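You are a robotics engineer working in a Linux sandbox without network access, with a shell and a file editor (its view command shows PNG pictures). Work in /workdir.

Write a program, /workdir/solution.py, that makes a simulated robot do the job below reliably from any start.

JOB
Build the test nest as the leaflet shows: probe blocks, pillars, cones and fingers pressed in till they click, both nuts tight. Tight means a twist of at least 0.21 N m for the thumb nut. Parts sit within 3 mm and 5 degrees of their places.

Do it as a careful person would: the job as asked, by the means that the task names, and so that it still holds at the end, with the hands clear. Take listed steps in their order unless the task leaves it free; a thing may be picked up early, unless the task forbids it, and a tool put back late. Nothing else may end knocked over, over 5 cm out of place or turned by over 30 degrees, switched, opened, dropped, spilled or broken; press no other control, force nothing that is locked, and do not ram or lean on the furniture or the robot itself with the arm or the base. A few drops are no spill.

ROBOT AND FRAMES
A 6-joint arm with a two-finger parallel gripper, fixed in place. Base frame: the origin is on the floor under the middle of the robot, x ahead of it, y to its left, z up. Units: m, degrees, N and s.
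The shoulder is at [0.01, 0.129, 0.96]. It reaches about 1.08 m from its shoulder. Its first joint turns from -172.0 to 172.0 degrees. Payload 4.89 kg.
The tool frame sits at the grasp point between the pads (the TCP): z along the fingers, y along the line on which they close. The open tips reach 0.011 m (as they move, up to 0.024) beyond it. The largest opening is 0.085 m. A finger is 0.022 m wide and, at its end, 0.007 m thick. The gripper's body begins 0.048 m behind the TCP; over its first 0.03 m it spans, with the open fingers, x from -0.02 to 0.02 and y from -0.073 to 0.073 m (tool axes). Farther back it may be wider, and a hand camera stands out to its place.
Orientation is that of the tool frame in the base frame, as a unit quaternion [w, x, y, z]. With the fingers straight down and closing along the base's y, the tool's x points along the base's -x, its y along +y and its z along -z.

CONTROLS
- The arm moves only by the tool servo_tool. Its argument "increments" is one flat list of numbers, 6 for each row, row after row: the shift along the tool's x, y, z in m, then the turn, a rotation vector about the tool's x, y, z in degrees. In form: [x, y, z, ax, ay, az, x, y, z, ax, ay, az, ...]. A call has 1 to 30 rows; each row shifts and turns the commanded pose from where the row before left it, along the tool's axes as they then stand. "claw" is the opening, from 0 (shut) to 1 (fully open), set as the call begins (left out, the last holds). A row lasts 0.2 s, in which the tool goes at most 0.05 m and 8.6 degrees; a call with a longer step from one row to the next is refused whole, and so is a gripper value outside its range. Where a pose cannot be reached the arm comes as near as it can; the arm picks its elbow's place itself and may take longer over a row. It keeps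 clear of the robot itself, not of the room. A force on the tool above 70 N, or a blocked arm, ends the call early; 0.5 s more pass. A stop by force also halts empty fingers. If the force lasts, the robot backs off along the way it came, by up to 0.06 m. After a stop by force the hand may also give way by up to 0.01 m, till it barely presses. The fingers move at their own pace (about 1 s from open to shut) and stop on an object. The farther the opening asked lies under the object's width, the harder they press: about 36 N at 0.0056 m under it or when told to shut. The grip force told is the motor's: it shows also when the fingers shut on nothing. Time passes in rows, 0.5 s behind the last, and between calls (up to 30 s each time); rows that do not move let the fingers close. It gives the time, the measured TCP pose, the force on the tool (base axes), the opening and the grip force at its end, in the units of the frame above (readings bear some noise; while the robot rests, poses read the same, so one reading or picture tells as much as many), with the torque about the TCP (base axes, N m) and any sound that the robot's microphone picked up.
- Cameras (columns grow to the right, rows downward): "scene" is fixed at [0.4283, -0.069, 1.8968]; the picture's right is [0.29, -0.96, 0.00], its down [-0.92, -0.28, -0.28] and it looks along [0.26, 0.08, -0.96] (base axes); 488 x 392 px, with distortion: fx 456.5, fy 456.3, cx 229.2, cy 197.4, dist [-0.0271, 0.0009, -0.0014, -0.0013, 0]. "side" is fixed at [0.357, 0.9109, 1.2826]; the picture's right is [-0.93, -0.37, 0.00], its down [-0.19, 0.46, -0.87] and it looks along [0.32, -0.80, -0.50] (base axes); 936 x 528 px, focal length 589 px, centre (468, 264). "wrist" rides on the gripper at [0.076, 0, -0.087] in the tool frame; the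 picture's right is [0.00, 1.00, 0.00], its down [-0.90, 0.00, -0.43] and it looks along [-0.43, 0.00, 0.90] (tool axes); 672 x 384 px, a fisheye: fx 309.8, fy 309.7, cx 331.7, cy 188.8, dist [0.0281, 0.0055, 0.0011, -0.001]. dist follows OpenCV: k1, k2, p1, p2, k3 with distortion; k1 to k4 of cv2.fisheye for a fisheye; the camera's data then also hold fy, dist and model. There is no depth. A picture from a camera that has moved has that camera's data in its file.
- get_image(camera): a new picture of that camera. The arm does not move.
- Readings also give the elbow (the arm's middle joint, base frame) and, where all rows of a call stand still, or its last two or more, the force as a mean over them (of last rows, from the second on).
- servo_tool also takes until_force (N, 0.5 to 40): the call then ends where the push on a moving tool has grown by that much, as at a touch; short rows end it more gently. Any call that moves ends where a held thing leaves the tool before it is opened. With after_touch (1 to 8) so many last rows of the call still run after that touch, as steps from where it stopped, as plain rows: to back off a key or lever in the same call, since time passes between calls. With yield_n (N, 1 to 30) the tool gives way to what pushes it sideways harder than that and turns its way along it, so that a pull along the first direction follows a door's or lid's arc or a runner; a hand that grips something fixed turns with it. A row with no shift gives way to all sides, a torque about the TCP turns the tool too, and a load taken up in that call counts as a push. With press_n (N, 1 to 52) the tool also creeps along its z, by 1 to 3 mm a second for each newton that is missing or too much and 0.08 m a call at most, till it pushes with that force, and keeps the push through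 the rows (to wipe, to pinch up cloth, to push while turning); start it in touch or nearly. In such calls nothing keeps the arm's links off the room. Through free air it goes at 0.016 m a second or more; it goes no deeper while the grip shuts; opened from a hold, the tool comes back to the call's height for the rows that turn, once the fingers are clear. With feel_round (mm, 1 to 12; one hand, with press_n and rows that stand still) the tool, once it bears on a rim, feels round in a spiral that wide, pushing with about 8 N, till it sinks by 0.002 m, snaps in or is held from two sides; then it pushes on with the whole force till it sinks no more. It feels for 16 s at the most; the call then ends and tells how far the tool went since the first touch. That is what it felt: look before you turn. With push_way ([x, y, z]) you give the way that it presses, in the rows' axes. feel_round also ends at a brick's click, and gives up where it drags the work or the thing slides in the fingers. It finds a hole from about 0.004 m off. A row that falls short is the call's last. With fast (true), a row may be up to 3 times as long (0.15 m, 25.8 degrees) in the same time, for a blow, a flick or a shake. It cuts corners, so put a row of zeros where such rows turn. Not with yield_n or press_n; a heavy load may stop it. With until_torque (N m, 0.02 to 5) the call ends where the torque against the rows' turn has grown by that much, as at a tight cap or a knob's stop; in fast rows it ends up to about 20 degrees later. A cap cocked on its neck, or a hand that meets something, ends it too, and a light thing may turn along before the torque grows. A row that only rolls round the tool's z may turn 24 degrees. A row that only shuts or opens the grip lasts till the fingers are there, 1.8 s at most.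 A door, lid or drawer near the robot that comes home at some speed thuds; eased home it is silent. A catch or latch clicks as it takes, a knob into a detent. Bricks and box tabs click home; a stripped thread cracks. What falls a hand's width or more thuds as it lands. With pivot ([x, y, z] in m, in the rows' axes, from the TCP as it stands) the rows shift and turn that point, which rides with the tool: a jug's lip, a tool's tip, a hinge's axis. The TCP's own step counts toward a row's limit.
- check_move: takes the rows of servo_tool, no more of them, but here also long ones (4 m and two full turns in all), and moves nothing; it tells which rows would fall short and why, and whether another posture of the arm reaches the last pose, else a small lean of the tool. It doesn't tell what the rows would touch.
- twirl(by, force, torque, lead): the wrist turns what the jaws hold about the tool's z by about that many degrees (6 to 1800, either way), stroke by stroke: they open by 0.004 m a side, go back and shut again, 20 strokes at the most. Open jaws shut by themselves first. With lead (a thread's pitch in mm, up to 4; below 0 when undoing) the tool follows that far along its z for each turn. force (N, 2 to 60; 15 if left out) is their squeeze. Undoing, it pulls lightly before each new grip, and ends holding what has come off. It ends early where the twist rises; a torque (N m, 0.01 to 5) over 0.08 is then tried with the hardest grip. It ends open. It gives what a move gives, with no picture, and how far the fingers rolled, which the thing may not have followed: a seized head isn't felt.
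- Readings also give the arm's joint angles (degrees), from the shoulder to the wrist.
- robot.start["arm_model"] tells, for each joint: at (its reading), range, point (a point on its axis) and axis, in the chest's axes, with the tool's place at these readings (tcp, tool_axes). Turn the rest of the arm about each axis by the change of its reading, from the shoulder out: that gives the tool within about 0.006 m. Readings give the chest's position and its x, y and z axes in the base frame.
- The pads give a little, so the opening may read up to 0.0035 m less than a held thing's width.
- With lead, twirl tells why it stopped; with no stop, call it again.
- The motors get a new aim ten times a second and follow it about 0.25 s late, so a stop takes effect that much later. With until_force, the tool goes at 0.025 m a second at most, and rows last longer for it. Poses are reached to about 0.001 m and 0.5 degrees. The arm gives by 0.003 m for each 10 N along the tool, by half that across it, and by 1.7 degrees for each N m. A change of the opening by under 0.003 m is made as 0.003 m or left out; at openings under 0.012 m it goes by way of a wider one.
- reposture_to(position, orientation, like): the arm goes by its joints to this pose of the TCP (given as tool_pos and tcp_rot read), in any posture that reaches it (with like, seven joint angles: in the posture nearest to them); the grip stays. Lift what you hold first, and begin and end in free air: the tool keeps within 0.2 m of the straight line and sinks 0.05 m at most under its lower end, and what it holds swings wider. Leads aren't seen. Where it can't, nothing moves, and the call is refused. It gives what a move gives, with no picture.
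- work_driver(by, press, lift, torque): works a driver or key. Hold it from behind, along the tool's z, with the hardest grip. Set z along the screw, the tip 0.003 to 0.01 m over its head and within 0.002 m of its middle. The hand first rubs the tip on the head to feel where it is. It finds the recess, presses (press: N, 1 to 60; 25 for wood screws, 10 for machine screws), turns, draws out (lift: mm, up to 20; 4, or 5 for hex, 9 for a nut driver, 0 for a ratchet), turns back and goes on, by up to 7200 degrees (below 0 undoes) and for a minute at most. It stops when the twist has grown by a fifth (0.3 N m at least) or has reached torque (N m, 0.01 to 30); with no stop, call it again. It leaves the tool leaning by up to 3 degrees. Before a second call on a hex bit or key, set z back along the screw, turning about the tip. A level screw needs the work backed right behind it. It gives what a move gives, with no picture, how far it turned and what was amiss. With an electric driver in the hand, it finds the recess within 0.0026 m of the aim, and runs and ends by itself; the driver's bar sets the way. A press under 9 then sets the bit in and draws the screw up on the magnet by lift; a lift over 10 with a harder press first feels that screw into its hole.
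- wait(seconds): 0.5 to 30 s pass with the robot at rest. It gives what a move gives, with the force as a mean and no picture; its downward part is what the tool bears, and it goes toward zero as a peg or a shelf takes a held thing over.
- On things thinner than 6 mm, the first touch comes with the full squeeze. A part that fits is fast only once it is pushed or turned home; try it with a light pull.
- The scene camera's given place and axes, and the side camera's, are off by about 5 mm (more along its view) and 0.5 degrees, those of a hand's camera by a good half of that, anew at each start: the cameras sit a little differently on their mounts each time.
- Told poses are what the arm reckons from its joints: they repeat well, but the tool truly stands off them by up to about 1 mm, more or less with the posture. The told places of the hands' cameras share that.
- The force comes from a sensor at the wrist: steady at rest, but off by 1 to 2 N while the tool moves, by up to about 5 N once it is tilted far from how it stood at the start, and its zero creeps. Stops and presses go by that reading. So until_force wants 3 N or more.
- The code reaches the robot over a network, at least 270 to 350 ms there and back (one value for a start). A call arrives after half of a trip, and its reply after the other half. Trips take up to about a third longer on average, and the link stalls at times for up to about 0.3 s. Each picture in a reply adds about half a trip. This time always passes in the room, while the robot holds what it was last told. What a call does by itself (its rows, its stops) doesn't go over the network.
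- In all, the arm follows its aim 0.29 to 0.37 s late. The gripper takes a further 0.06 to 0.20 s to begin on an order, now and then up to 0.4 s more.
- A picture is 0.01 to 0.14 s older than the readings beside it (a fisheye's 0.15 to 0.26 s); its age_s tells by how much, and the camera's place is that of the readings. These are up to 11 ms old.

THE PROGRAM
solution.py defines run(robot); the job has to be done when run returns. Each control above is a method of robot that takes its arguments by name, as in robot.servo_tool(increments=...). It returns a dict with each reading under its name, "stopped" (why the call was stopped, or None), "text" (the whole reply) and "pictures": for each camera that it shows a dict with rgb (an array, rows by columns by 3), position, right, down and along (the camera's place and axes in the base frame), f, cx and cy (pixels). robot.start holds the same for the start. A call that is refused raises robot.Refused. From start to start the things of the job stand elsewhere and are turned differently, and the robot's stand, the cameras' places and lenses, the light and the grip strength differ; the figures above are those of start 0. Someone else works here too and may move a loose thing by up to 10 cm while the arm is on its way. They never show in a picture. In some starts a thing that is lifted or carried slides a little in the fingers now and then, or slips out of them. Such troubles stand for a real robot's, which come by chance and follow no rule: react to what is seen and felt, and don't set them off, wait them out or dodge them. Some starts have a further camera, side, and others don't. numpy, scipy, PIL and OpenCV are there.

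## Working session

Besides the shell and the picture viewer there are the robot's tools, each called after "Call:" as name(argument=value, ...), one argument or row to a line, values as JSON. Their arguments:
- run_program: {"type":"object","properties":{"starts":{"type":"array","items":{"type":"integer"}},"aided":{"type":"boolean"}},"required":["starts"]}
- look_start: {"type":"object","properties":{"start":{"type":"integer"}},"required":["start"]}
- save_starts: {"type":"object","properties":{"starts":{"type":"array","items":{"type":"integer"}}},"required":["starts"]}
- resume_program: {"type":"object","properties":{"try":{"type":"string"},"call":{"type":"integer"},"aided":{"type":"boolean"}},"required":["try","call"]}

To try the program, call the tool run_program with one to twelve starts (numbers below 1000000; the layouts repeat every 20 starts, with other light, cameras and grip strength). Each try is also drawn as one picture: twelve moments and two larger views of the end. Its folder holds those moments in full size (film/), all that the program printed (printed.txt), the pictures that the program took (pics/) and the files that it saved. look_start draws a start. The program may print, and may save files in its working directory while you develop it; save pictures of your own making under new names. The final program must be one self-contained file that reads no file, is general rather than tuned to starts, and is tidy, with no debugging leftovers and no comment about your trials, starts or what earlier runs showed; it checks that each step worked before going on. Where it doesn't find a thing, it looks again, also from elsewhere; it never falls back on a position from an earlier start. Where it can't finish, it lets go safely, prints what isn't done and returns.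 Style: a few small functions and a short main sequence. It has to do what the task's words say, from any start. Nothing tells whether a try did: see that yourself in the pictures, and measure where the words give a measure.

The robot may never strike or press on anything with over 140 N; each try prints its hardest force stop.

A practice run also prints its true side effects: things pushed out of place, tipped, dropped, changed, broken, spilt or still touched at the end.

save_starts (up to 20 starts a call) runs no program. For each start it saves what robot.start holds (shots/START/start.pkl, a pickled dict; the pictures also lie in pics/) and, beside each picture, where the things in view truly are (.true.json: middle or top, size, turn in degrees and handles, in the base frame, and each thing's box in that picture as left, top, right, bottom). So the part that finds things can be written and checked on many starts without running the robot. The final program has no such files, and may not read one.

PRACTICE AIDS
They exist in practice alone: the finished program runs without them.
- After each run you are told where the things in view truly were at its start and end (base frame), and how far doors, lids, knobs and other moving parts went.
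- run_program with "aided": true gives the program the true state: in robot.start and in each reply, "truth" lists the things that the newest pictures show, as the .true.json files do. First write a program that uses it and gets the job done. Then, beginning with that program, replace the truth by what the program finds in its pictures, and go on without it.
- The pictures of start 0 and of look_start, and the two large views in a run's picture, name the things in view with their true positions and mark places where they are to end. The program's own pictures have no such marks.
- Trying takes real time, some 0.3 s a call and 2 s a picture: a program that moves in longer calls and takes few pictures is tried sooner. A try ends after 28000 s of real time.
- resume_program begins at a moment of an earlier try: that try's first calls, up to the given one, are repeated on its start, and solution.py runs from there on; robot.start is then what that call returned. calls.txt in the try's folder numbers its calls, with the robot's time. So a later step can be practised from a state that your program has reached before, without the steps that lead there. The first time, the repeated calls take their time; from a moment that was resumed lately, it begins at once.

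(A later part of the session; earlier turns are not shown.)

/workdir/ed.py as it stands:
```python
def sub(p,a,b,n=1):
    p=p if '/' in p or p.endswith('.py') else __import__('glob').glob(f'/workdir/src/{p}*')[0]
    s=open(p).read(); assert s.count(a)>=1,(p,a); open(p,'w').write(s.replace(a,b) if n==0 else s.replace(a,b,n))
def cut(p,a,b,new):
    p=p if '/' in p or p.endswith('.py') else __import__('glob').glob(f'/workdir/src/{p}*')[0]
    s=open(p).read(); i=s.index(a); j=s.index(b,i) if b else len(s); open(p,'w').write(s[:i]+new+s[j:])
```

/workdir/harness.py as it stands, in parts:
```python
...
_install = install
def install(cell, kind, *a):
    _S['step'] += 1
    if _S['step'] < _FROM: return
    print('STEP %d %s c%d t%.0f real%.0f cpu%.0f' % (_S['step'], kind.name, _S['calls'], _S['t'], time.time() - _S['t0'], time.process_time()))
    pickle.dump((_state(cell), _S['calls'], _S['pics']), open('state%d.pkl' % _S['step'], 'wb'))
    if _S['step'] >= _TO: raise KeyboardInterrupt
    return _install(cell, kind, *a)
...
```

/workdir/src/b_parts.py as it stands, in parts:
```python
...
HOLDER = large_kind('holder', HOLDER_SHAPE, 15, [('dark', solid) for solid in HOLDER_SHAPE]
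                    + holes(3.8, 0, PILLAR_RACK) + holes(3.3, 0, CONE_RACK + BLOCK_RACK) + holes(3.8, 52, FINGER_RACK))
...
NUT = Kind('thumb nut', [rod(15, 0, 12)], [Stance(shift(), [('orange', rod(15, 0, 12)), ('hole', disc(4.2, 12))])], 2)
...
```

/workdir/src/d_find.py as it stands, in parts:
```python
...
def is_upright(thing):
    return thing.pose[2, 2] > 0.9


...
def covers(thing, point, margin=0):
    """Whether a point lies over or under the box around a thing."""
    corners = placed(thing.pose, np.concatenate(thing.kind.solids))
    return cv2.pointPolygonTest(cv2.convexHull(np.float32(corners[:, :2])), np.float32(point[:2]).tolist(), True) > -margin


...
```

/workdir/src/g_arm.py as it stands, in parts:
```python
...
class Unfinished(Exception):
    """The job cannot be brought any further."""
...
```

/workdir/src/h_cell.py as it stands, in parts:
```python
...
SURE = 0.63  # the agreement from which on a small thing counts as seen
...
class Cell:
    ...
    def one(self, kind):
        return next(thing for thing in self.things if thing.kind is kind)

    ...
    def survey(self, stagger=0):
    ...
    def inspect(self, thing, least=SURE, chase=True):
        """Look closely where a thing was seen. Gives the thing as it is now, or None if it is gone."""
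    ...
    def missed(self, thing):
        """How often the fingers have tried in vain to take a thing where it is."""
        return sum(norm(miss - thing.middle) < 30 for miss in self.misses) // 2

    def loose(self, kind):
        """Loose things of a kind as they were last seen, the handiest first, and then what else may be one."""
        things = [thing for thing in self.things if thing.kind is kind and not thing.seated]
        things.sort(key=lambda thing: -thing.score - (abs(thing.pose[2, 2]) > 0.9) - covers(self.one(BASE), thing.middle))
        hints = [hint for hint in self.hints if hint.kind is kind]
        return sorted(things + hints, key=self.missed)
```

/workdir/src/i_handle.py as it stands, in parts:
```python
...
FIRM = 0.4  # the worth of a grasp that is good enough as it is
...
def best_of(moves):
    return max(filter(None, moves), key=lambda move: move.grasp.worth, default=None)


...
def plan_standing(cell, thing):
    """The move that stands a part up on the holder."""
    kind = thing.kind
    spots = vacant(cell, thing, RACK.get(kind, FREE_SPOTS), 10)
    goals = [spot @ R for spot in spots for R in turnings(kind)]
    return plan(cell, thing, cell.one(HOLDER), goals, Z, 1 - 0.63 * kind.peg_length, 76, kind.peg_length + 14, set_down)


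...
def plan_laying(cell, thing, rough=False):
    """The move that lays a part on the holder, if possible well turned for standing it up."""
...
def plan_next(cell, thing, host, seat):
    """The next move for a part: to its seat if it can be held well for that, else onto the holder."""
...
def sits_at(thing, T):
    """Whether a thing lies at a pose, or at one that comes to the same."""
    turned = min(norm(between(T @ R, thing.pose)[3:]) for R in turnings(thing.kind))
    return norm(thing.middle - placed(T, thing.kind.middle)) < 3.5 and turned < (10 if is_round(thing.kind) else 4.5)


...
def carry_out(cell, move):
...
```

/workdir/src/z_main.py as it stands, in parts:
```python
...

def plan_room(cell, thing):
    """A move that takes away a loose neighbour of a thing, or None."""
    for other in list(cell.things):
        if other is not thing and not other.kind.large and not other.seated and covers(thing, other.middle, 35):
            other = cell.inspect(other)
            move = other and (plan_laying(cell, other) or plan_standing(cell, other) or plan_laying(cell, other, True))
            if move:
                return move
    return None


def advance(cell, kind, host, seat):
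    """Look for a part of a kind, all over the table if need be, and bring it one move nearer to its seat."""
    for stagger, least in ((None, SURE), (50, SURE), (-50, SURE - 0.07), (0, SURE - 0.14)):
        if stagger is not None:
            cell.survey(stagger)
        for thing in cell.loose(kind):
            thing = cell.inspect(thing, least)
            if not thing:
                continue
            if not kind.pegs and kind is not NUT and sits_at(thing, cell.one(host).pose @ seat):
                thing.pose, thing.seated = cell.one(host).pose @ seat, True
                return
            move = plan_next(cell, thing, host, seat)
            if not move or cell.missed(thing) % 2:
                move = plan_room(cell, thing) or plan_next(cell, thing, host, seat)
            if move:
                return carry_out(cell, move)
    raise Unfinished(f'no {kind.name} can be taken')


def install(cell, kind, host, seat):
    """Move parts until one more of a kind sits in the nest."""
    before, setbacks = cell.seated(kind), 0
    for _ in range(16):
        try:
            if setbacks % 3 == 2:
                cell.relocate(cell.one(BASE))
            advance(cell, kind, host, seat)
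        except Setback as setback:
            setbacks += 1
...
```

```bash
cd /workdir; python - <<'EOF'
from ed import *
cut('z_','def plan_room','def install','''def plan_room(cell, thing):
    """A move that takes away a loose neighbour of a thing, or None."""
    for other in list(cell.things):
        if other is not thing and not other.kind.large and not other.seated and covers(thing, other.middle, 35):
            other = cell.inspect(other)
            if other and is_upright(other):
                move = plan_standing(cell, other)
            else:
                move = other and (plan_laying(cell, other) or plan_standing(cell, other) or plan_laying(cell, other, True))
            if move:
                return move
    return None


def choose_move(cell, thing, host, seat):
    """The next move for a part, or for a neighbour that keeps the fingers from taking it well."""
    move, was_missed = plan_next(cell, thing, host, seat), cell.missed(thing) % 2
    if move and not was_missed and (move.grasp.worth > FIRM or covers(cell.one(HOLDER), thing.middle, -20)):
        return move
    room = plan_room(cell, thing)
    return room if room and was_missed else best_of([room, plan_next(cell, thing, host, seat)])


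def advance(cell, kind, host, seat):
    """Look for a part of a kind, all over the table if need be, and bring it one move nearer to its seat."""
    for stagger, least in ((None, SURE), (50, SURE), (-50, SURE - 0.07), (0, SURE - 0.14)):
        if stagger is not None:
            cell.survey(stagger)
        for thing in cell.loose(kind):
            thing = cell.inspect(thing, least)
            if not thing:
                continue
            if not kind.pegs and kind is not NUT and sits_at(thing, cell.one(host).pose @ seat):
                thing.pose, thing.seated = cell.one(host).pose @ seat, True
                return
            move = choose_move(cell, thing, host, seat)
            if move:
                return carry_out(cell, move)
    raise Unfinished(f'no {kind.name} can be taken')


''')
EOF
cat t17.py | head -70; for s in 46 47 48 53 56; do python lg.py 017_start$s 5 7 -q | grep -v 'truth\|^ [a-z ]* \[.*tilt[0-9]* yaw[-0-9]* sc[0-9.]* *$' | cut -c1-170 | grep -B4 -A2 survey; done
```

```text
# kinematic mock: checks planning and routes on the cached layouts
exec(open('dev.py').read()); exec(open('src/z_main.py').read())
import traceback
class Mock:
    class Refused(Exception): pass
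    def __init__(s,n):
        s.start=pickle.load(open(f'shots/{n}/start.pkl','rb')); s.T=Arm(s).pose; s.o=85; s.t=0; s.pics=0; s.cell=None; s.width=0; s.floor=-1
    def reply(s,text='',stopped=None):
        x,y,z,w=Rotation.from_matrix(s.T[:3,:3]).as_quat()
        return dict(tcp_rot=[w,x,y,z],tool_pos=s.T[:3,3]/1000,opening=s.o/1000,stopped=stopped,text=text,wrist_force=[0,0,0],ft_torque=[0,0,0],t=s.t)
    def servo_tool(s,increments,claw=None,**k):
        R=np.reshape(increments,(-1,6)); assert len(R)<=30; s.t+=.2*len(R)+.85
        for r in R:
            assert norm(r[:3])<=.05 and (norm(r[3:])<=8.6), r
            s.T=s.T@twist(r*(1000,1000,1000,1,1,1))
            if not in_reach(s.T): print('[unreach',joints_for(s.T).round(),[f.name for f in traceback.extract_stack()][2:-3],end=']')
        if claw is not None: s.o=max(claw*85,s.width if claw==0 and s.T[2,3]<s.zgrip+3 else 0); s.t+=.5
        return s.reply('heard: snap' if 'press_n' in k else '')
    def twirl(s,**k): s.t+=200; return dict(s.reply('rose to the torque'),**{'fingers rolled':2300})
    def get_image(s,camera): s.pics+=1; s.t+=.5; return dict(pictures=dict(wrist=s.start['pictures']['wrist']))
fit=lambda m,T,*a,**k:T
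agreement=lambda *a,**k:1
def identify(t,*a):
    if t.kind is BAR and 30<angle(t.pose[:3,2],Z)<150 and t.score==1 and not 80<angle(t.pose[:3,2],Z)<100: t=likely_poses(t,None)[1]; t.pose[2,3]=755
    return replace(t,score=1)
_pick=pick
def pick(cell,move):
    r=cell.arm.robot; r.width=move.grasp.width; r.zgrip=(move.thing.pose@move.grasp.hold)[2,3]; _pick(cell,move); r.zgrip=-1; r.moves+=1
def nosurvey(*a): raise Setback('stuck')
Cell.survey=nosurvey
Cell.track=lambda *a:None
def setup(n):
    K=[t for t in loadk(n+100) if t.score>.56 and not(t.kind is BAR and n in(11,13,19)) and not (t.kind is CONE and t.middle[2]>756) or t.kind is BASE]
    for t in K:
        if t.kind is FINGER: t.pose[2,3]=807
    r=Mock(n); r.zgrip=-1; r.moves=0; c=Cell(r); c.things=K; c.clutter=dark_clutter(loads(n)[1],K)
    return r,c
if __name__=='__main__':
  for n in map(int,sys.argv[1:]):
    r,c=setup(n); t0=time.time(); print(n,end=': '); K=c.things; c.things=[]
    print('scan',len(c.scan(0)),end=' '); c.things=K; p=r.pics; c.calibrate(); print('cal',r.pics-p,end=' ')
    for kind,host,seat in STEPS:
        if not c.loose(kind) or not any(t.kind is host for t in c.things): continue
        try:
            b=c.seated(kind)
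            for i in range(4):
                advance(c,kind,host,seat)
                if c.seated(kind)>b: break
            else: raise Setback('loop')
        except (Setback,Unfinished) as e:
            print('[%s: %s @%s]'%(kind.name,e,[f.name for f in traceback.extract_tb(e.__traceback__)][1:-1]),end=' ')
            if c.held: c.things.append(replace(c.held,pose=c.one(host).pose@seat,seated=True)); c.held=None
            else: t=c.loose(kind)[0]; t.pose=c.one(host).pose@seat; t.seated=True
    print('t%.0f moves%d pics%d cpu%.0fs'%(r.t,r.moves,r.pics,time.time()-t0),flush=True)
 inspect p63 pillar [490.9 506.7 746.9] tilt90 yaw-38 sc0.81 -> pillar [490.5 506.9 747. ] tilt90 yaw-39 sc0.79
 move pillar press_in goal [-78. -58. 0.] up1.0 w14 worth0.84 short0.0 spread5 pick tilt30 cam-0.5 slant60 at [499.3 499.8 766.6]
 aim p64 held [ 0.1 -0.2 0. 0. 0. 0. ] sc0.56>0.57 T [618.7 198.5 785.7]
STEP 6 pillar c254 t580 real886 cpu54
 survey p82 mount [-1.9 -1.7 2.6 -0.3 0.1 0. ]
 hints [(pillar, 0.28), (pillar, 0.27), (pillar, 0.27), (finger, 0.27), (cone, 0.45), (cone, 0.44), (cone, 0.3), (cone, 0.27)]
 inspect p84 pillar [604. 359.5 760.8] tilt92 yaw120 sc0.85 -> pillar [603.5 358.4 762.1] tilt90 yaw121 sc0.63
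 move pillar press_in goal [-78. -58. 0.] up1.0 w14 worth1.00 short0.0 spread5 pick tilt0 cam0.0 slant0 at [564. 285.3 783.2]
 aim p63 held [-0. 0. -0.1 -0. 0. -0. ] sc0.55>0.54 T [597.5 56.5 790.1]
STEP 6 pillar c258 t602 real906 cpu52
 inspect p65 pillar [788.3 260.5 744.5] tilt90 yaw147 sc0.73 -> None (pillar [794.3 252.9 761. ] tilt90 yaw45 sc0.00)
 survey p83 mount [ 2.2 1.7 -3.5 -0.3 0.2 0.2]
 hints [(pillar, 0.63), (pillar, 0.28), (sleeve, 0.64), (sleeve, 0.5), (sleeve, 0.39), (sleeve, 0.39), (cone, 0.42), (cone, 0.39), (cone, 0.31), (cone, 0.3)]
 inspect p85 pillar [798.8 165.6 744.9] tilt99 yaw134 sc0.78 -> pillar [798.1 165.4 747. ] tilt90 yaw137 sc0.77
 inspect p71 carrier plate [ 500.7 -131. 758.3] tilt0 yaw-90 sc0.70 -> carrier plate [ 500.6 -131.1 759.1] tilt0 yaw-90 sc0.77
 move carrier plate lower_on goal [-0. 0. 25.] up1.0 w37 worth1.00 short4.5 spread5 pick tilt0 cam0.0 slant0 at [ 446.3 -130.8 778.9]
 aim p72 held [-0.6 0.7 1.3 0. 0.1 -0. ] sc0.28>0.65 T [535.9 124.6 812.1]
 inspect p74 carrier plate [585.4 109.6 769. ] tilt0 yaw-93 sc0.77 -> None (carrier plate [682.1 197.5 755.8] tilt0 yaw-176 sc0.04)
 survey p92 mount [-0.3 1.6 -2.5 -0.1 0.6 -0.1]
 hints [(press bar, 0.36), (press bar, 0.26), (finger, 0.35), (sleeve, 0.3), (cone, 0.4), (cone, 0.34), (cone, 0.31), (cone, 0.27), (cone, 0.27)]
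Trying again: the carrier plate did not go down.
 survey p110 mount [-0.3 1.6 -2.5 -0.1 0.6 -0.1]
 hints [(cone, 0.35), (cone, 0.33), (cone, 0.33), (cone, 0.33)]
 survey p128 mount [-0.3 1.6 -2.5 -0.1 0.6 -0.1]
 hints [(finger, 0.36), (cone, 0.42), (cone, 0.35), (cone, 0.35), (cone, 0.33), (cone, 0.31)]
 survey p146 mount [-0.3 1.6 -2.5 -0.1 0.6 -0.1]
 hints [(cone, 0.42)]
Stopped: no carrier plate can be taken. Not fitted: carrier plate, cone, cone, cone, cone, board, sleeve, sleeve, press bar, thumb nut, thumb nut, finger, finger.
 inspect p96 pillar [660.9 209.5 762. ] tilt90 yaw-178 sc0.84 -> pillar [660.9 209.4 761.8] tilt90 yaw-178 sc0.83
 move pillar press_in goal [-78. -58. 0.] up1.0 w14 worth0.83 short0.0 spread5 pick tilt30 cam-0.5 slant60 at [649.6 208.9 781.5]
 aim p97 held [-0. -0.9 -1.6 -0.7 0.1 0. ] sc0.67>0.73 T [645.9 14.1 784. ]
STEP 6 pillar c377 t842 real1288 cpu95
 survey p115 mount [ 0.4 -2.5 5.7 0.3 0.2 0.1]
 hints [(press bar, 0.49), (press bar, 0.47), (press bar, 0.43), (press bar, 0.31), (finger, 0.58), (finger, 0.54), (finger, 0.53), (finger, 0.49), (cone, 0.37), (cone, 0
 inspect p117 pillar [827.1 13.5 745.8] tilt89 yaw173 sc0.82 -> pillar [827.9 12.6 746.8] tilt90 yaw174 sc0.78
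 inspect p65 carrier plate [ 509.5 -166.6 758.9] tilt0 yaw-93 sc1.00 -> carrier plate [ 510.8 -166.8 758.6] tilt0 yaw-93 sc0.77
 move carrier plate lower_on goal [ 0. 0. 25.] up1.0 w37 worth1.00 short4.5 spread5 pick tilt0 cam0.0 slant0 at [ 456.6 -163.9 778.6]
 aim p66 held [ 0.4 0.6 1.7 0. 0.4 -0. ] sc0.15>0.56 T [617.4 124.5 812.5]
 inspect p68 carrier plate [671.6 120.3 769. ] tilt0 yaw-96 sc0.77 -> None (carrier plate [762.3 165.6 761. ] tilt9 yaw104 sc0.07)
 survey p86 mount [ 1.1 0. -2.2 -0.3 0.4 0.1]
 hints [(press bar, 0.39), (sleeve, 0.47), (sleeve, 0.34), (sleeve, 0.34), (cone, 0.39), (cone, 0.29), (cone, 0.27), (cone, 0.27)]
Trying again: the carrier plate did not go down.
 survey p106 mount [ 1.1 0. -2.2 -0.3 0.4 0.1]
 hints [(finger, 0.26), (sleeve, 0.31), (cone, 0.32), (cone, 0.31), (cone, 0.27), (cone, 0.26)]
 survey p124 mount [ 1.1 0. -2.2 -0.3 0.4 0.1]
 hints [(sleeve, 0.47), (sleeve, 0.43), (sleeve, 0.35), (sleeve, 0.3), (cone, 0.57), (cone, 0.57), (cone, 0.33), (cone, 0.29)]
 survey p142 mount [ 1.1 0. -2.2 -0.3 0.4 0.1]
 hints [(press bar, 0.4), (sleeve, 0.47), (sleeve, 0.34), (sleeve, 0.31), (cone, 0.49), (cone, 0.37), (cone, 0.31), (cone, 0.28)]
Stopped: no carrier plate can be taken. Not fitted: carrier plate, cone, cone, cone, cone, board, sleeve, sleeve, press bar, thumb nut, thumb nut, finger, finger.
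```

```bash
cd /workdir; ls; wc -l src/*; cat build.py; cat harness.py
```

```text
an.py
ba.py
build.py
cam.py
close.py
data
dev.py
e1.py
ed.py
extra.py
harness.py
lg.py
lib0.py
lo.py
mont.py
mos.py
mv.py
o1.txt
o2.txt
pics
pr.py
runs
shots
show.py
shw.py
solution.py
src
start0
sub.py
t1.py
t10.py
t11.py
t12.py
t13.py
t14.py
t15.py
t16.py
t17.py
t18.py
t19.py
t2.py
t20.py
t21.py
t22.py
t23.py
t24.py
t25.py
t26.py
t27.py
t28.py
t29.py
t3.py
t30.py
t31.py
t32.py
t33.py
t34.py
t35.py
t36.py
t37.py
t38.py
t39.py
t4.py
t40.py
t41.py
t42.py
t43.py
t44.py
t45.py
t5.py
t6.py
t7.py
t8.py
t9.py
tools.py
v
   87 src/a_geometry.py
   41 src/b_hand.py
  123 src/b_parts.py
  214 src/c_vision.py
  261 src/d_find.py
  114 src/e_reach.py
  126 src/f_grasp.py
   72 src/g_arm.py
  189 src/h_cell.py
  310 src/i_handle.py
   89 src/z_main.py
 1626 total
"""build.py final | dev [to] | resume RUN STEP [to]"""
import sys,glob,base64,pickle
src=''.join(open(f).read() for f in sorted(glob.glob('/workdir/src/*.py')))
a=[x for x in sys.argv[1:] if x!='x']; EXTRA='x' in sys.argv
if a[0]!='final':
    state,fr=None,0
    if a[0]=='resume':
        raw=open(f'/workdir/runs/{a[1]}/state{a[2]}.pkl','rb').read(); state=base64.b64encode(raw).decode(); fr=int(a[2]); print('call',pickle.loads(raw)[1]); a=a[2:]
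    src+=f'\n_STATE,_FROM,_TO={state!r},{fr},{int(a[1]) if len(a)>1 else 99}\n'+(open('/workdir/extra.py').read() if EXTRA else '')+open('/workdir/harness.py').read()
compile(src,'s','exec'); open('/workdir/solution.py','w').write(src)


# ================= dev harness
import sys, pickle, time, base64, traceback
np.set_printoptions(precision=1, suppress=True, linewidth=200)
_KINDS = {k.name: k for k in LARGE_KINDS + SMALL_KINDS}
_S = dict(calls=0, pics=0, t=0, step=-1)
_CAP = 5000
_STD = ('t','tool_pos','tcp_rot','wrist_force','ft_torque','opening','grip_force','joint angles','elbow','chest position','chest axes',"joints allow a turn about the tool's z of")
def _ser(ts): return [(t.kind.name, [s.marks is t.marks for s in t.kind.stances].index(True), t.pose, float(t.score), t.seated) for t in ts]
def _des(L): return [Thing(_KINDS[a], _KINDS[a].stances[i].marks, T, s, se) for a, i, T, s, se in L]
def _d(t): return 'None' if t is None else '%s %s tilt%.0f yaw%.0f sc%.2f' % (t.kind.name, t.middle, angle(t.pose[:3, 2], Z), np.degrees(np.arctan2(*t.pose[1::-1, 0 if is_upright(t) else 2])), t.score)
class _Robot:
    def __init__(s, r): s.r = r; s.start = r.start; s.Refused = r.Refused
    def __getattr__(s, name):
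        def f(**kw):
            _S['calls'] += 1
            if time.time() - _S['t0'] > _CAP and _S['step'] < 18: raise KeyboardInterrupt('cap time')
            o = getattr(s.r, name)(**kw)
            if name == 'get_image':
                _S['pics'] += 1; _S['truth'] = o.get('truth'); return o
            _S['t'] = o['t']
            extra = [l for l in o['text'].split('\n') if l.split(':')[0] not in _STD]
            k = {a: b for a, b in kw.items() if a not in ('increments', 'push_way')}
            if 'claw' in k: k['claw'] = round(k['claw'] * 85, 1)
            print('   %s c%d t%.0f n%d %s p%s F%s M%s o%.1f %s %s' % ('.' if not k and not extra else '-', _S['calls'], o['t'], len(kw.get('increments', ())) // 6, k or '', 1000 * np.array(o['tool_pos']), o['wrist_force'], o['ft_torque'], 1000 * o['opening'], o['stopped'] or '', ' | '.join(extra)))
            return o
        return f
def _wrap(owner, name, after):
    f = getattr(owner, name) if owner else globals()[name]
    def g(*a, **k):
        r = f(*a, **k); after(r, *a, **k); return r
    setattr(owner, name, g) if owner else globals().__setitem__(name, g)
_LOG = []
def _state(cell): return dict(things=_ser(cell.things), hints=_ser(cell.hints), clutter=np.float32(cell.clutter), mount=cell.lens.mount, tint=cell.lens.tint, misses=cell.misses, unclicked=cell.unclicked)
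def _pic(v, cell):
    v.n = _S['pics']; pickle.dump(dict(rgb=v.rgb, told=v.told, focal=v.focal, middle=v.middle, bend=v.bend, free=np.packbits(v.free), state={k: x for k, x in _state(cell).items() if k != 'clutter'}, held=_ser([cell.held]) if cell.held else None, tool=cell.arm.pose, opening=cell.arm.opening), open('p%d.pkl' % v.n, 'wb'))
_wrap(Cell, 'picture', _pic)
_inspect = Cell.inspect
def _insp(cell, t, *a):
    d = _d(t); r = _inspect(cell, t, *a)
    print('  inspect p%d' % _S['pics'], d, '->', _d(r), '' if r else '(%s)' % _d(_S.get('ident'))); pickle.dump(_ser([r] if r else []), open('r%d.pkl' % _S['pics'], 'wb')); _tr(r)
    return r
Cell.inspect = _insp
_wrap(None, 'identify', lambda r, *a: _S.__setitem__('ident', r))
_track = Cell.track
def _trk(cell, views):
    A = [cell.one(k).pose for k in (HOLDER, BASE)]; _track(cell, views)
    for k, T in zip((HOLDER, BASE), A):
        if not np.allclose(T, cell.one(k).pose): print('  track', k.name, between(T, cell.one(k).pose))
Cell.track = _trk
def _cap(name, n):
    _S[name] = _S.get(name, 0) + 1
    if _S[name] > n: raise KeyboardInterrupt('cap ' + name)
_wrap(Cell, 'survey', lambda *a: _cap('surveys', 5))
_wrap(Cell, 'survey', lambda r, cell, *a: print('  survey p%d mount' % _S['pics'], between(np.eye(4), cell.lens.mount), *['\n    ' + _d(t) for t in cell.things], '\n    hints', [(t.kind.name, round(float(t.score), 2)) for t in cell.hints]))
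_carry = carry_out
def carry_out(cell, m):
    _logmove(m); _cap('moves%d' % _S['step'], 10); _carry(cell, m)
_logmove = (lambda m: print('  move', m.thing.kind.name, m.finish.__name__, 'goal', m.goal[:3, 3], 'up%.1f' % m.goal[2, 2], 'rough' * m.grasp.rough, 'w%.0f worth%.2f short%.1f spread%d' % (m.grasp.width, m.grasp.worth, m.grasp.short, m.grasp.spread), 'pick tilt%.0f cam%.1f' % (angle((m.thing.pose @ m.grasp.hold)[:3, 2], -Z), (m.thing.pose @ m.grasp.hold)[2, 0]), 'slant%.0f' % angle((m.goal @ m.grasp.hold)[:3, 2], -Z), 'at', (m.thing.pose @ m.grasp.hold)[:3, 3]))
_aim = aim
_wrap(None, 'fit', lambda r, marks, T, views, *a, **k: _S.__setitem__('fit', (marks, T, r, views)))
def aim(cell, move, *a):
    T = _aim(cell, move, *a); m, A, B, V = _S['fit']
    print('  aim p%d held' % _S['pics'], between(A, B), 'sc%.2f>%.2f' % (agreement(m, A, V), agreement(m, B, V)), 'T', T[:3, 3])
    _tr(replace(cell.held, pose=A))
    pickle.dump(_ser([replace(cell.held, pose=cell.arm.pose @ cell.held.pose), move.host]), open('r%d.pkl' % _S['pics'], 'wb'))
    return T
def _tr(t):
    if t is None or not _S.get('truth'): return
    P = placed(t.pose, np.concatenate(t.kind.solids)); c = (P.min(0) + P.max(0)) / 2
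    L = [x for x in _S['truth'] if t.kind.name.split()[0] in x['name']]
    if L:
        x = min(L, key=lambda x: norm(1000 * np.array(x['centre']) - c)); print('  truth', x['name'], 1000 * np.array(x['centre']) - c, 'tilt', x.get('tilt'), 'size', x.get('size'))
_install = install
def install(cell, kind, *a):
    _S['step'] += 1
    if _S['step'] < _FROM: return
    print('STEP %d %s c%d t%.0f real%.0f cpu%.0f' % (_S['step'], kind.name, _S['calls'], _S['t'], time.time() - _S['t0'], time.process_time()))
    pickle.dump((_state(cell), _S['calls'], _S['pics']), open('state%d.pkl' % _S['step'], 'wb'))
    if _S['step'] >= _TO: raise KeyboardInterrupt
    return _install(cell, kind, *a)
if _STATE:
    _survey = Cell.survey
    def _load(cell, *a):
        st, _S['calls'], _ = pickle.loads(base64.b64decode(_STATE))
        cell.things, cell.hints, cell.clutter = _des(st['things']), _des(st['hints']), st['clutter']
        cell.misses, cell.unclicked = st.get('misses', []), st.get('unclicked', 0)
        for k in FIXTURES: cell.one(k).seated = True
        cell.lens.mount, cell.lens.tint, cell.lens.calibrated = st['mount'], st['tint'], True
        Cell.survey = _survey
    Cell.survey = _load
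_run = run
def run(robot):
    out = sys.stdout; sys.stdout = open('out.txt', 'w', buffering=1); _S['t0'] = time.time(); end = 'end'
    try:
        _run(_Robot(robot))
    except KeyboardInterrupt as e:
        end = str(e) or end
    except Exception as e:
        end = repr(e); isinstance(e, Setback) or traceback.print_exc(file=sys.stdout)
    if robot.start.get('truth'):
        o = robot.get_image(camera='wrist'); pickle.dump(o.get('truth'), open('endtruth.pkl', 'wb'))
    print('END step %d t%.0f real%.0f cpu%.0f %s' % (_S['step'], _S['t'], time.time() - _S['t0'], time.process_time(), end))
    sys.stdout = out; print('step', _S['step'], end)
```

```bash
cd /workdir; cat src/a_* src/b_*
```

```text
"""Build the test nest: find each part with the hand camera, fit it, and check that it sits.

Lengths are in mm, angles in degrees, poses are 4 x 4 matrices in the robot's base frame.
"""
from collections import Counter
from contextlib import suppress
from dataclasses import dataclass, field, replace
from functools import cache
from itertools import islice, product

import cv2
import numpy as np
from numpy.linalg import inv, norm
from scipy import ndimage
from scipy.spatial import ConvexHull
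from scipy.spatial.transform import Rotation

X, Y, Z = np.eye(3)
TABLE = 740.0


# ------------------------------------------------------------------ geometry

def pose(rotation=np.eye(3), place=(0, 0, 0)):
    T = np.eye(4)
    T[:3, :3], T[:3, 3] = rotation, place
    return T


def shift(x=0, y=0, z=0):
    return pose(place=(x, y, z))


def turn(axis, angle):
    return twist(np.r_[0, 0, 0, axis * angle])


def twist(v):
    """The pose of a shift v[:3] and a rotation vector v[3:]."""
    return pose(cv2.Rodrigues(np.radians(np.asarray(v[3:], float)))[0], v[:3])


def between(A, B):
    """The shift and rotation vector that lead from A to B, along A's axes."""
    D = inv(A) @ B
    return np.r_[D[:3, 3], Rotation.from_matrix(D[:3, :3]).as_rotvec(degrees=True)]


def placed(T, points):
    return np.asarray(points, float) @ T[:3, :3].T + T[:3, 3]


def unit(v):
    return v / (norm(v, axis=-1, keepdims=True) + 1e-12)


def angle(a, b):
    return np.degrees(np.arccos(np.clip(unit(a) @ unit(b), -1, 1)))


def aligned(T, own_axis, direction, about=(0, 0, 0)):
    """T turned the shortest way, about a point of its own, so that own_axis points in a direction."""
    now = T[:3, :3] @ own_axis
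    R = turn(unit(np.cross(now, direction)), angle(now, direction))[:3, :3] @ T[:3, :3]
    return pose(R, placed(T, about) - R @ about)


def disc(r, z, x=0, y=0):
    a = np.linspace(0, 2 * np.pi, 20, endpoint=False)
    return np.c_[x + r * np.cos(a), y + r * np.sin(a), np.full(20, z)]


def rod(r, z0, z1, x=0, y=0):
    return np.r_[disc(r, z0, x, y), disc(r, z1, x, y)]


def tile(length, width, z, x=0, y=0):
    return np.array([(1, 1, 0), (-1, 1, 0), (-1, -1, 0), (1, -1, 0)]) * (length / 2, width / 2, 0) + (x, y, z)


def box(length, width, z0, z1, x=0, y=0):
    return np.r_[tile(length, width, z0, x, y), tile(length, width, z1, x, y)]


def bevelled(corners, bevel):
    inward = np.sign(corners.mean(axis=0) - corners) * bevel
    return np.concatenate([corners + inward * (1 - axis) for axis in (X, Y, Z)])


# ------------------------------------------------------------------ the hand's shape

CAMERA = pose(np.array([[0, 1, 0], [-0.903, 0, -0.4297], [-0.4297, 0, 0.903]]).T, (76, 0, -87))


def tip(opening):
    """How far the finger tips reach beyond the TCP."""
    return np.sqrt(57.15 ** 2 - (opening / 2 - 6) ** 2) - 33.35


def finger_solids(opening):
    """Convex pieces of both fingers, in the tool frame."""
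    inner, end = opening / 2, tip(opening)
    outer = 64 + 12 * opening / 85
    finger = [box(22, 6.5, end - 6, end, 0, inner + 3.25),
              box(22, 12, end - 38, end - 6, 0, inner + 6),
              np.r_[tile(36, 24, end - 41, 0, inner + 12), tile(36, outer - 12, -62, 0, outer / 2 + 6)]]
    return finger + [solid * (1, -1, 1) for solid in finger]


def surface(solids, step):
    """Points all over some convex pieces, about that far apart."""
    points = []
    for solid in solids:
        for a, b, c in solid[ConvexHull(solid).simplices]:
            n = int(max(norm(a - b), norm(b - c), norm(c - a)) / step) + 1
            i, j = np.nonzero(np.tri(n + 1))
            points.append(a + np.outer(i / n, b - a) + np.outer(j / n, c - b))
    points = np.concatenate(points)
    return np.concatenate([points[np.unique((points / step).round(), axis=0, return_index=True)[1]], *solids])


@cache
def hand_points(opening):
    """Points on the finger pads, on the links that carry them, and on the rest of the hand."""
    fingers = finger_solids(opening)
    links = fingers[2::3] + [box(40, 128 + 24 * opening / 85, -80, -62), box(40, 60, -62, -48)]
    body = [rod(40, -200, -88), box(24, 44, -120, -83, -44), box(34, 30, -116, -80, 84), box(60, 24, -130, -105, 60)]
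    return surface(fingers[:2] + fingers[3:5], 2), surface(links, 5), surface(body, 15)


# ------------------------------------------------------------------ the parts

@dataclass(eq=False)
class Stance:
    """A way to rest on a top at z = 0, and the marks that then show: (shade, convex shape), the plainest first."""
    rest: np.ndarray
    marks: list


@dataclass(eq=False)
class Kind:
    """A kind of thing. Its origin lies on the face that it sits on in the nest, z points up."""
    name: str
    solids: list                               # convex pieces, the body first
    stances: list
    count: int = 1
    large: bool = False
    spots: list = field(default_factory=list)  # (shade, points) that tell which way round it lies
    hold: tuple = ()                           # a plate's: place of the finger tips, turn of the hand, width, drop
    pegs: tuple = ()                           # where along x it has pegs

    @property
    def top(self):
        return np.concatenate(self.solids)[:, 2].max()

    @property
    def peg_length(self):
        return -np.concatenate(self.solids)[:, 2].min()

    @property
    def middle(self):
        return (self.solids[0].min(axis=0) + self.solids[0].max(axis=0)) / 2


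@dataclass(eq=False)
class Thing:
    kind: Kind
    marks: list
    pose: np.ndarray
    score: float = 1
    seated: bool = False

    @property
    def middle(self):
        return placed(self.pose, self.kind.middle)


def holes(radius, z, places):
    return [('hole', disc(radius, z, x, y)) for x, y in places]


def on_side(radius):
    return shift(z=radius) @ turn(X, 90)


def large_kind(name, solids, height, marks, hold=()):
    return Kind(name, solids, [Stance(shift(z=height), marks)], large=True, hold=hold)


def block_kind(name, shade, length, width, pitch):
    body, probes = box(length, width, 0, 21), box(length - 6, width - 6, 21, 31)
    pegs = (-pitch / 2, pitch / 2)
    row = np.linspace(5 - length / 2, length / 2 - 5, 12)
    rests = on_side(width / 2), shift(), shift(z=length / 2) @ turn(Y, 90)
    return Kind(name + ' block', [body, probes] + [rod(2.3, -10, 0, x) for x in pegs],
                [Stance(rest, [(shade, bevelled(body, 0.9))]) for rest in rests], pegs=pegs,
                spots=[('olive', [(x, y, 26.5) for x in row]) for y in (4.5 - width / 2, width / 2 - 4.5)])


def pin_kind(name, shade, solids, radius, count):
    marks = [(shade, solid) for solid in solids]
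    return Kind(name, solids, [Stance(on_side(radius), marks), Stance(shift(), marks)], count, pegs=(0,))


RODS = [(-97.6, 0), (97.6, 0)]
PILLAR_HOLES = [(-78, 58), (78, 58), (-78, -58), (78, -58)]
BLOCK_HOLES = [(-40, 28), (-40, 8), (26, 22), (42, 22), (-16, -28), (16, -28)]
CONE_HOLES = [(-40, 61.5), (-69, 30), (40, -61.5), (69, -30)]
FINGER_HOLES = [(-35, 0), (35, 0)]
PILLAR_RACK, CONE_RACK = ([(x, y) for x in (-75, -25, 25, 75)] for y in (-40, -100))
BLOCK_RACK = [(-75, 20), (-75, 40), (-21, 30), (11, 30), (62, 30), (78, 30)]
FINGER_RACK = [(-28, 105.5), (28, 105.5)]
KNOBS = [rod(9, 8, 30, 92, 50), rod(9, 8, 30, -92, -50)]
WINDOWS = [tile(43.5, 15, 8, 0, -28), tile(17.5, 29.5, 8, -40, 18), tile(29, 21, 8, 34, 22)]
HOLDER_SHAPE = [box(220, 260, -15, 0), box(100, 30, 0, 52, 0, 105.5)]
LEAN = turn(X, 60)

BASE = large_kind('base', [box(230, 160, -21, 0)] + [rod(4, 0, 98, *p) for p in RODS], 21,
                  [('dark', box(230, 160, -21, 0))] + holes(2.85, 0, PILLAR_HOLES) + holes(2.35, 0, BLOCK_HOLES))
HOLDER = large_kind('holder', HOLDER_SHAPE, 15, [('dark', solid) for solid in HOLDER_SHAPE]
                    + holes(3.8, 0, PILLAR_RACK) + holes(3.3, 0, CONE_RACK + BLOCK_RACK) + holes(3.8, 52, FINGER_RACK))
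LEAFLET = large_kind('leaflet', [placed(LEAN, box(426, 302, -4, 2, 0, 150)), box(426, 400, 0, 6, 0, 200)], 2,
                     [('dark', placed(LEAN, tile(91, 63, 0, 151.5, 46))),
                      ('white', placed(LEAN, tile(420, 297, 0, 0, 148.5)))])
CARRIER = large_kind('carrier plate', [box(220, 146, 0, 8)] + KNOBS, 16,
                     [('gold', tile(220, 146, 8))] + holes(4.2, 8, RODS) + holes(2.35, 8, CONE_HOLES)
                     + [('hole', knob) for knob in KNOBS] + [('pale', window) for window in WINDOWS],
                     ((0, -54.25, 1.5), 0, 37, 4.5))
BOARD = large_kind('board', [box(125, 110, 0, 1.6), box(26, 18, 0, 17, -11.3, 30), box(27, 20, 0, 15, -2.4, 11),
                             box(22, 15, 0, 13, 31, 41), box(112, 98, 0, 9)], 16,
                   [('green', np.r_[tile(125, 90, 1.6), tile(105, 110, 1.6)]), ('lime', box(22, 15, 2, 11, 31, 41)),
                    ('gold', box(9, 18, 2, 13, -11.3, 10.5)), ('gold', box(9, 18, 2, 13, 6.5, 12)),
                    ('white', box(10, 25, 2, 8, -50.5, -19))], ((-2.4, 8, 4.6), 90, 26.5, 0))
BAR_TOP = [('olive', tile(226, 30, 12))] + holes(4.2, 12, RODS) + holes(2.9, 12, FINGER_HOLES)
BAR_EDGE = [('olive', box(226, 30, 0, 12))] + BAR_TOP[1:] + [(s, c * (1, -1, 0)) for s, c in BAR_TOP[1:]]
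BAR = Kind('press bar', [box(226, 30, 0, 12)],
           [Stance(shift(z=16), BAR_TOP), Stance(shift(), BAR_TOP), Stance(on_side(15), BAR_EDGE)], large=True)
RED = block_kind('red', 'red', 32, 20, 20)
BLUE = block_kind('blue', 'blue', 46, 18, 32)
YELLOW = block_kind('yellow', 'gold', 32, 24, 16)
PILLAR = pin_kind('pillar', 'gold', [rod(7, 0, 25), np.r_[rod(2.75, -7, 0), disc(1.2, -9.4)]], 7, 4)
CONE = pin_kind('cone', 'white', [np.r_[rod(6, 0, 10), disc(2, 20)], np.r_[rod(2.4, -4.5, 0), disc(1, -6.6)]], 6, 4)
SLEEVE = Kind('sleeve', [rod(10, 0, 40)], [Stance(shift(), [('hole', disc(4.3, 40)), ('white', disc(10, 40))]),
                                           Stance(on_side(10), [('white', rod(10, 0, 40))])], 2)
NUT = Kind('thumb nut', [rod(15, 0, 12)], [Stance(shift(), [('orange', rod(15, 0, 12)), ('hole', disc(4.2, 12))])], 2)
FINGER_SHAPE = [rod(7.5, 0, 13), np.r_[rod(2.8, -42, 0), disc(1, -49.5)]]
FINGER = Kind('finger', FINGER_SHAPE, [Stance(shift(), [('white', FINGER_SHAPE[0])]),
                                       Stance(shift(z=7.4) @ turn(X, 82.5), [('white', solid) for solid in FINGER_SHAPE])], 2, pegs=(0,))
FIXTURES = (HOLDER, BASE, LEAFLET)
LARGE_KINDS = FIXTURES + (CARRIER, BOARD, BAR)
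SMALL_KINDS = (RED, BLUE, NUT, YELLOW, PILLAR, FINGER, SLEEVE, CONE)
```

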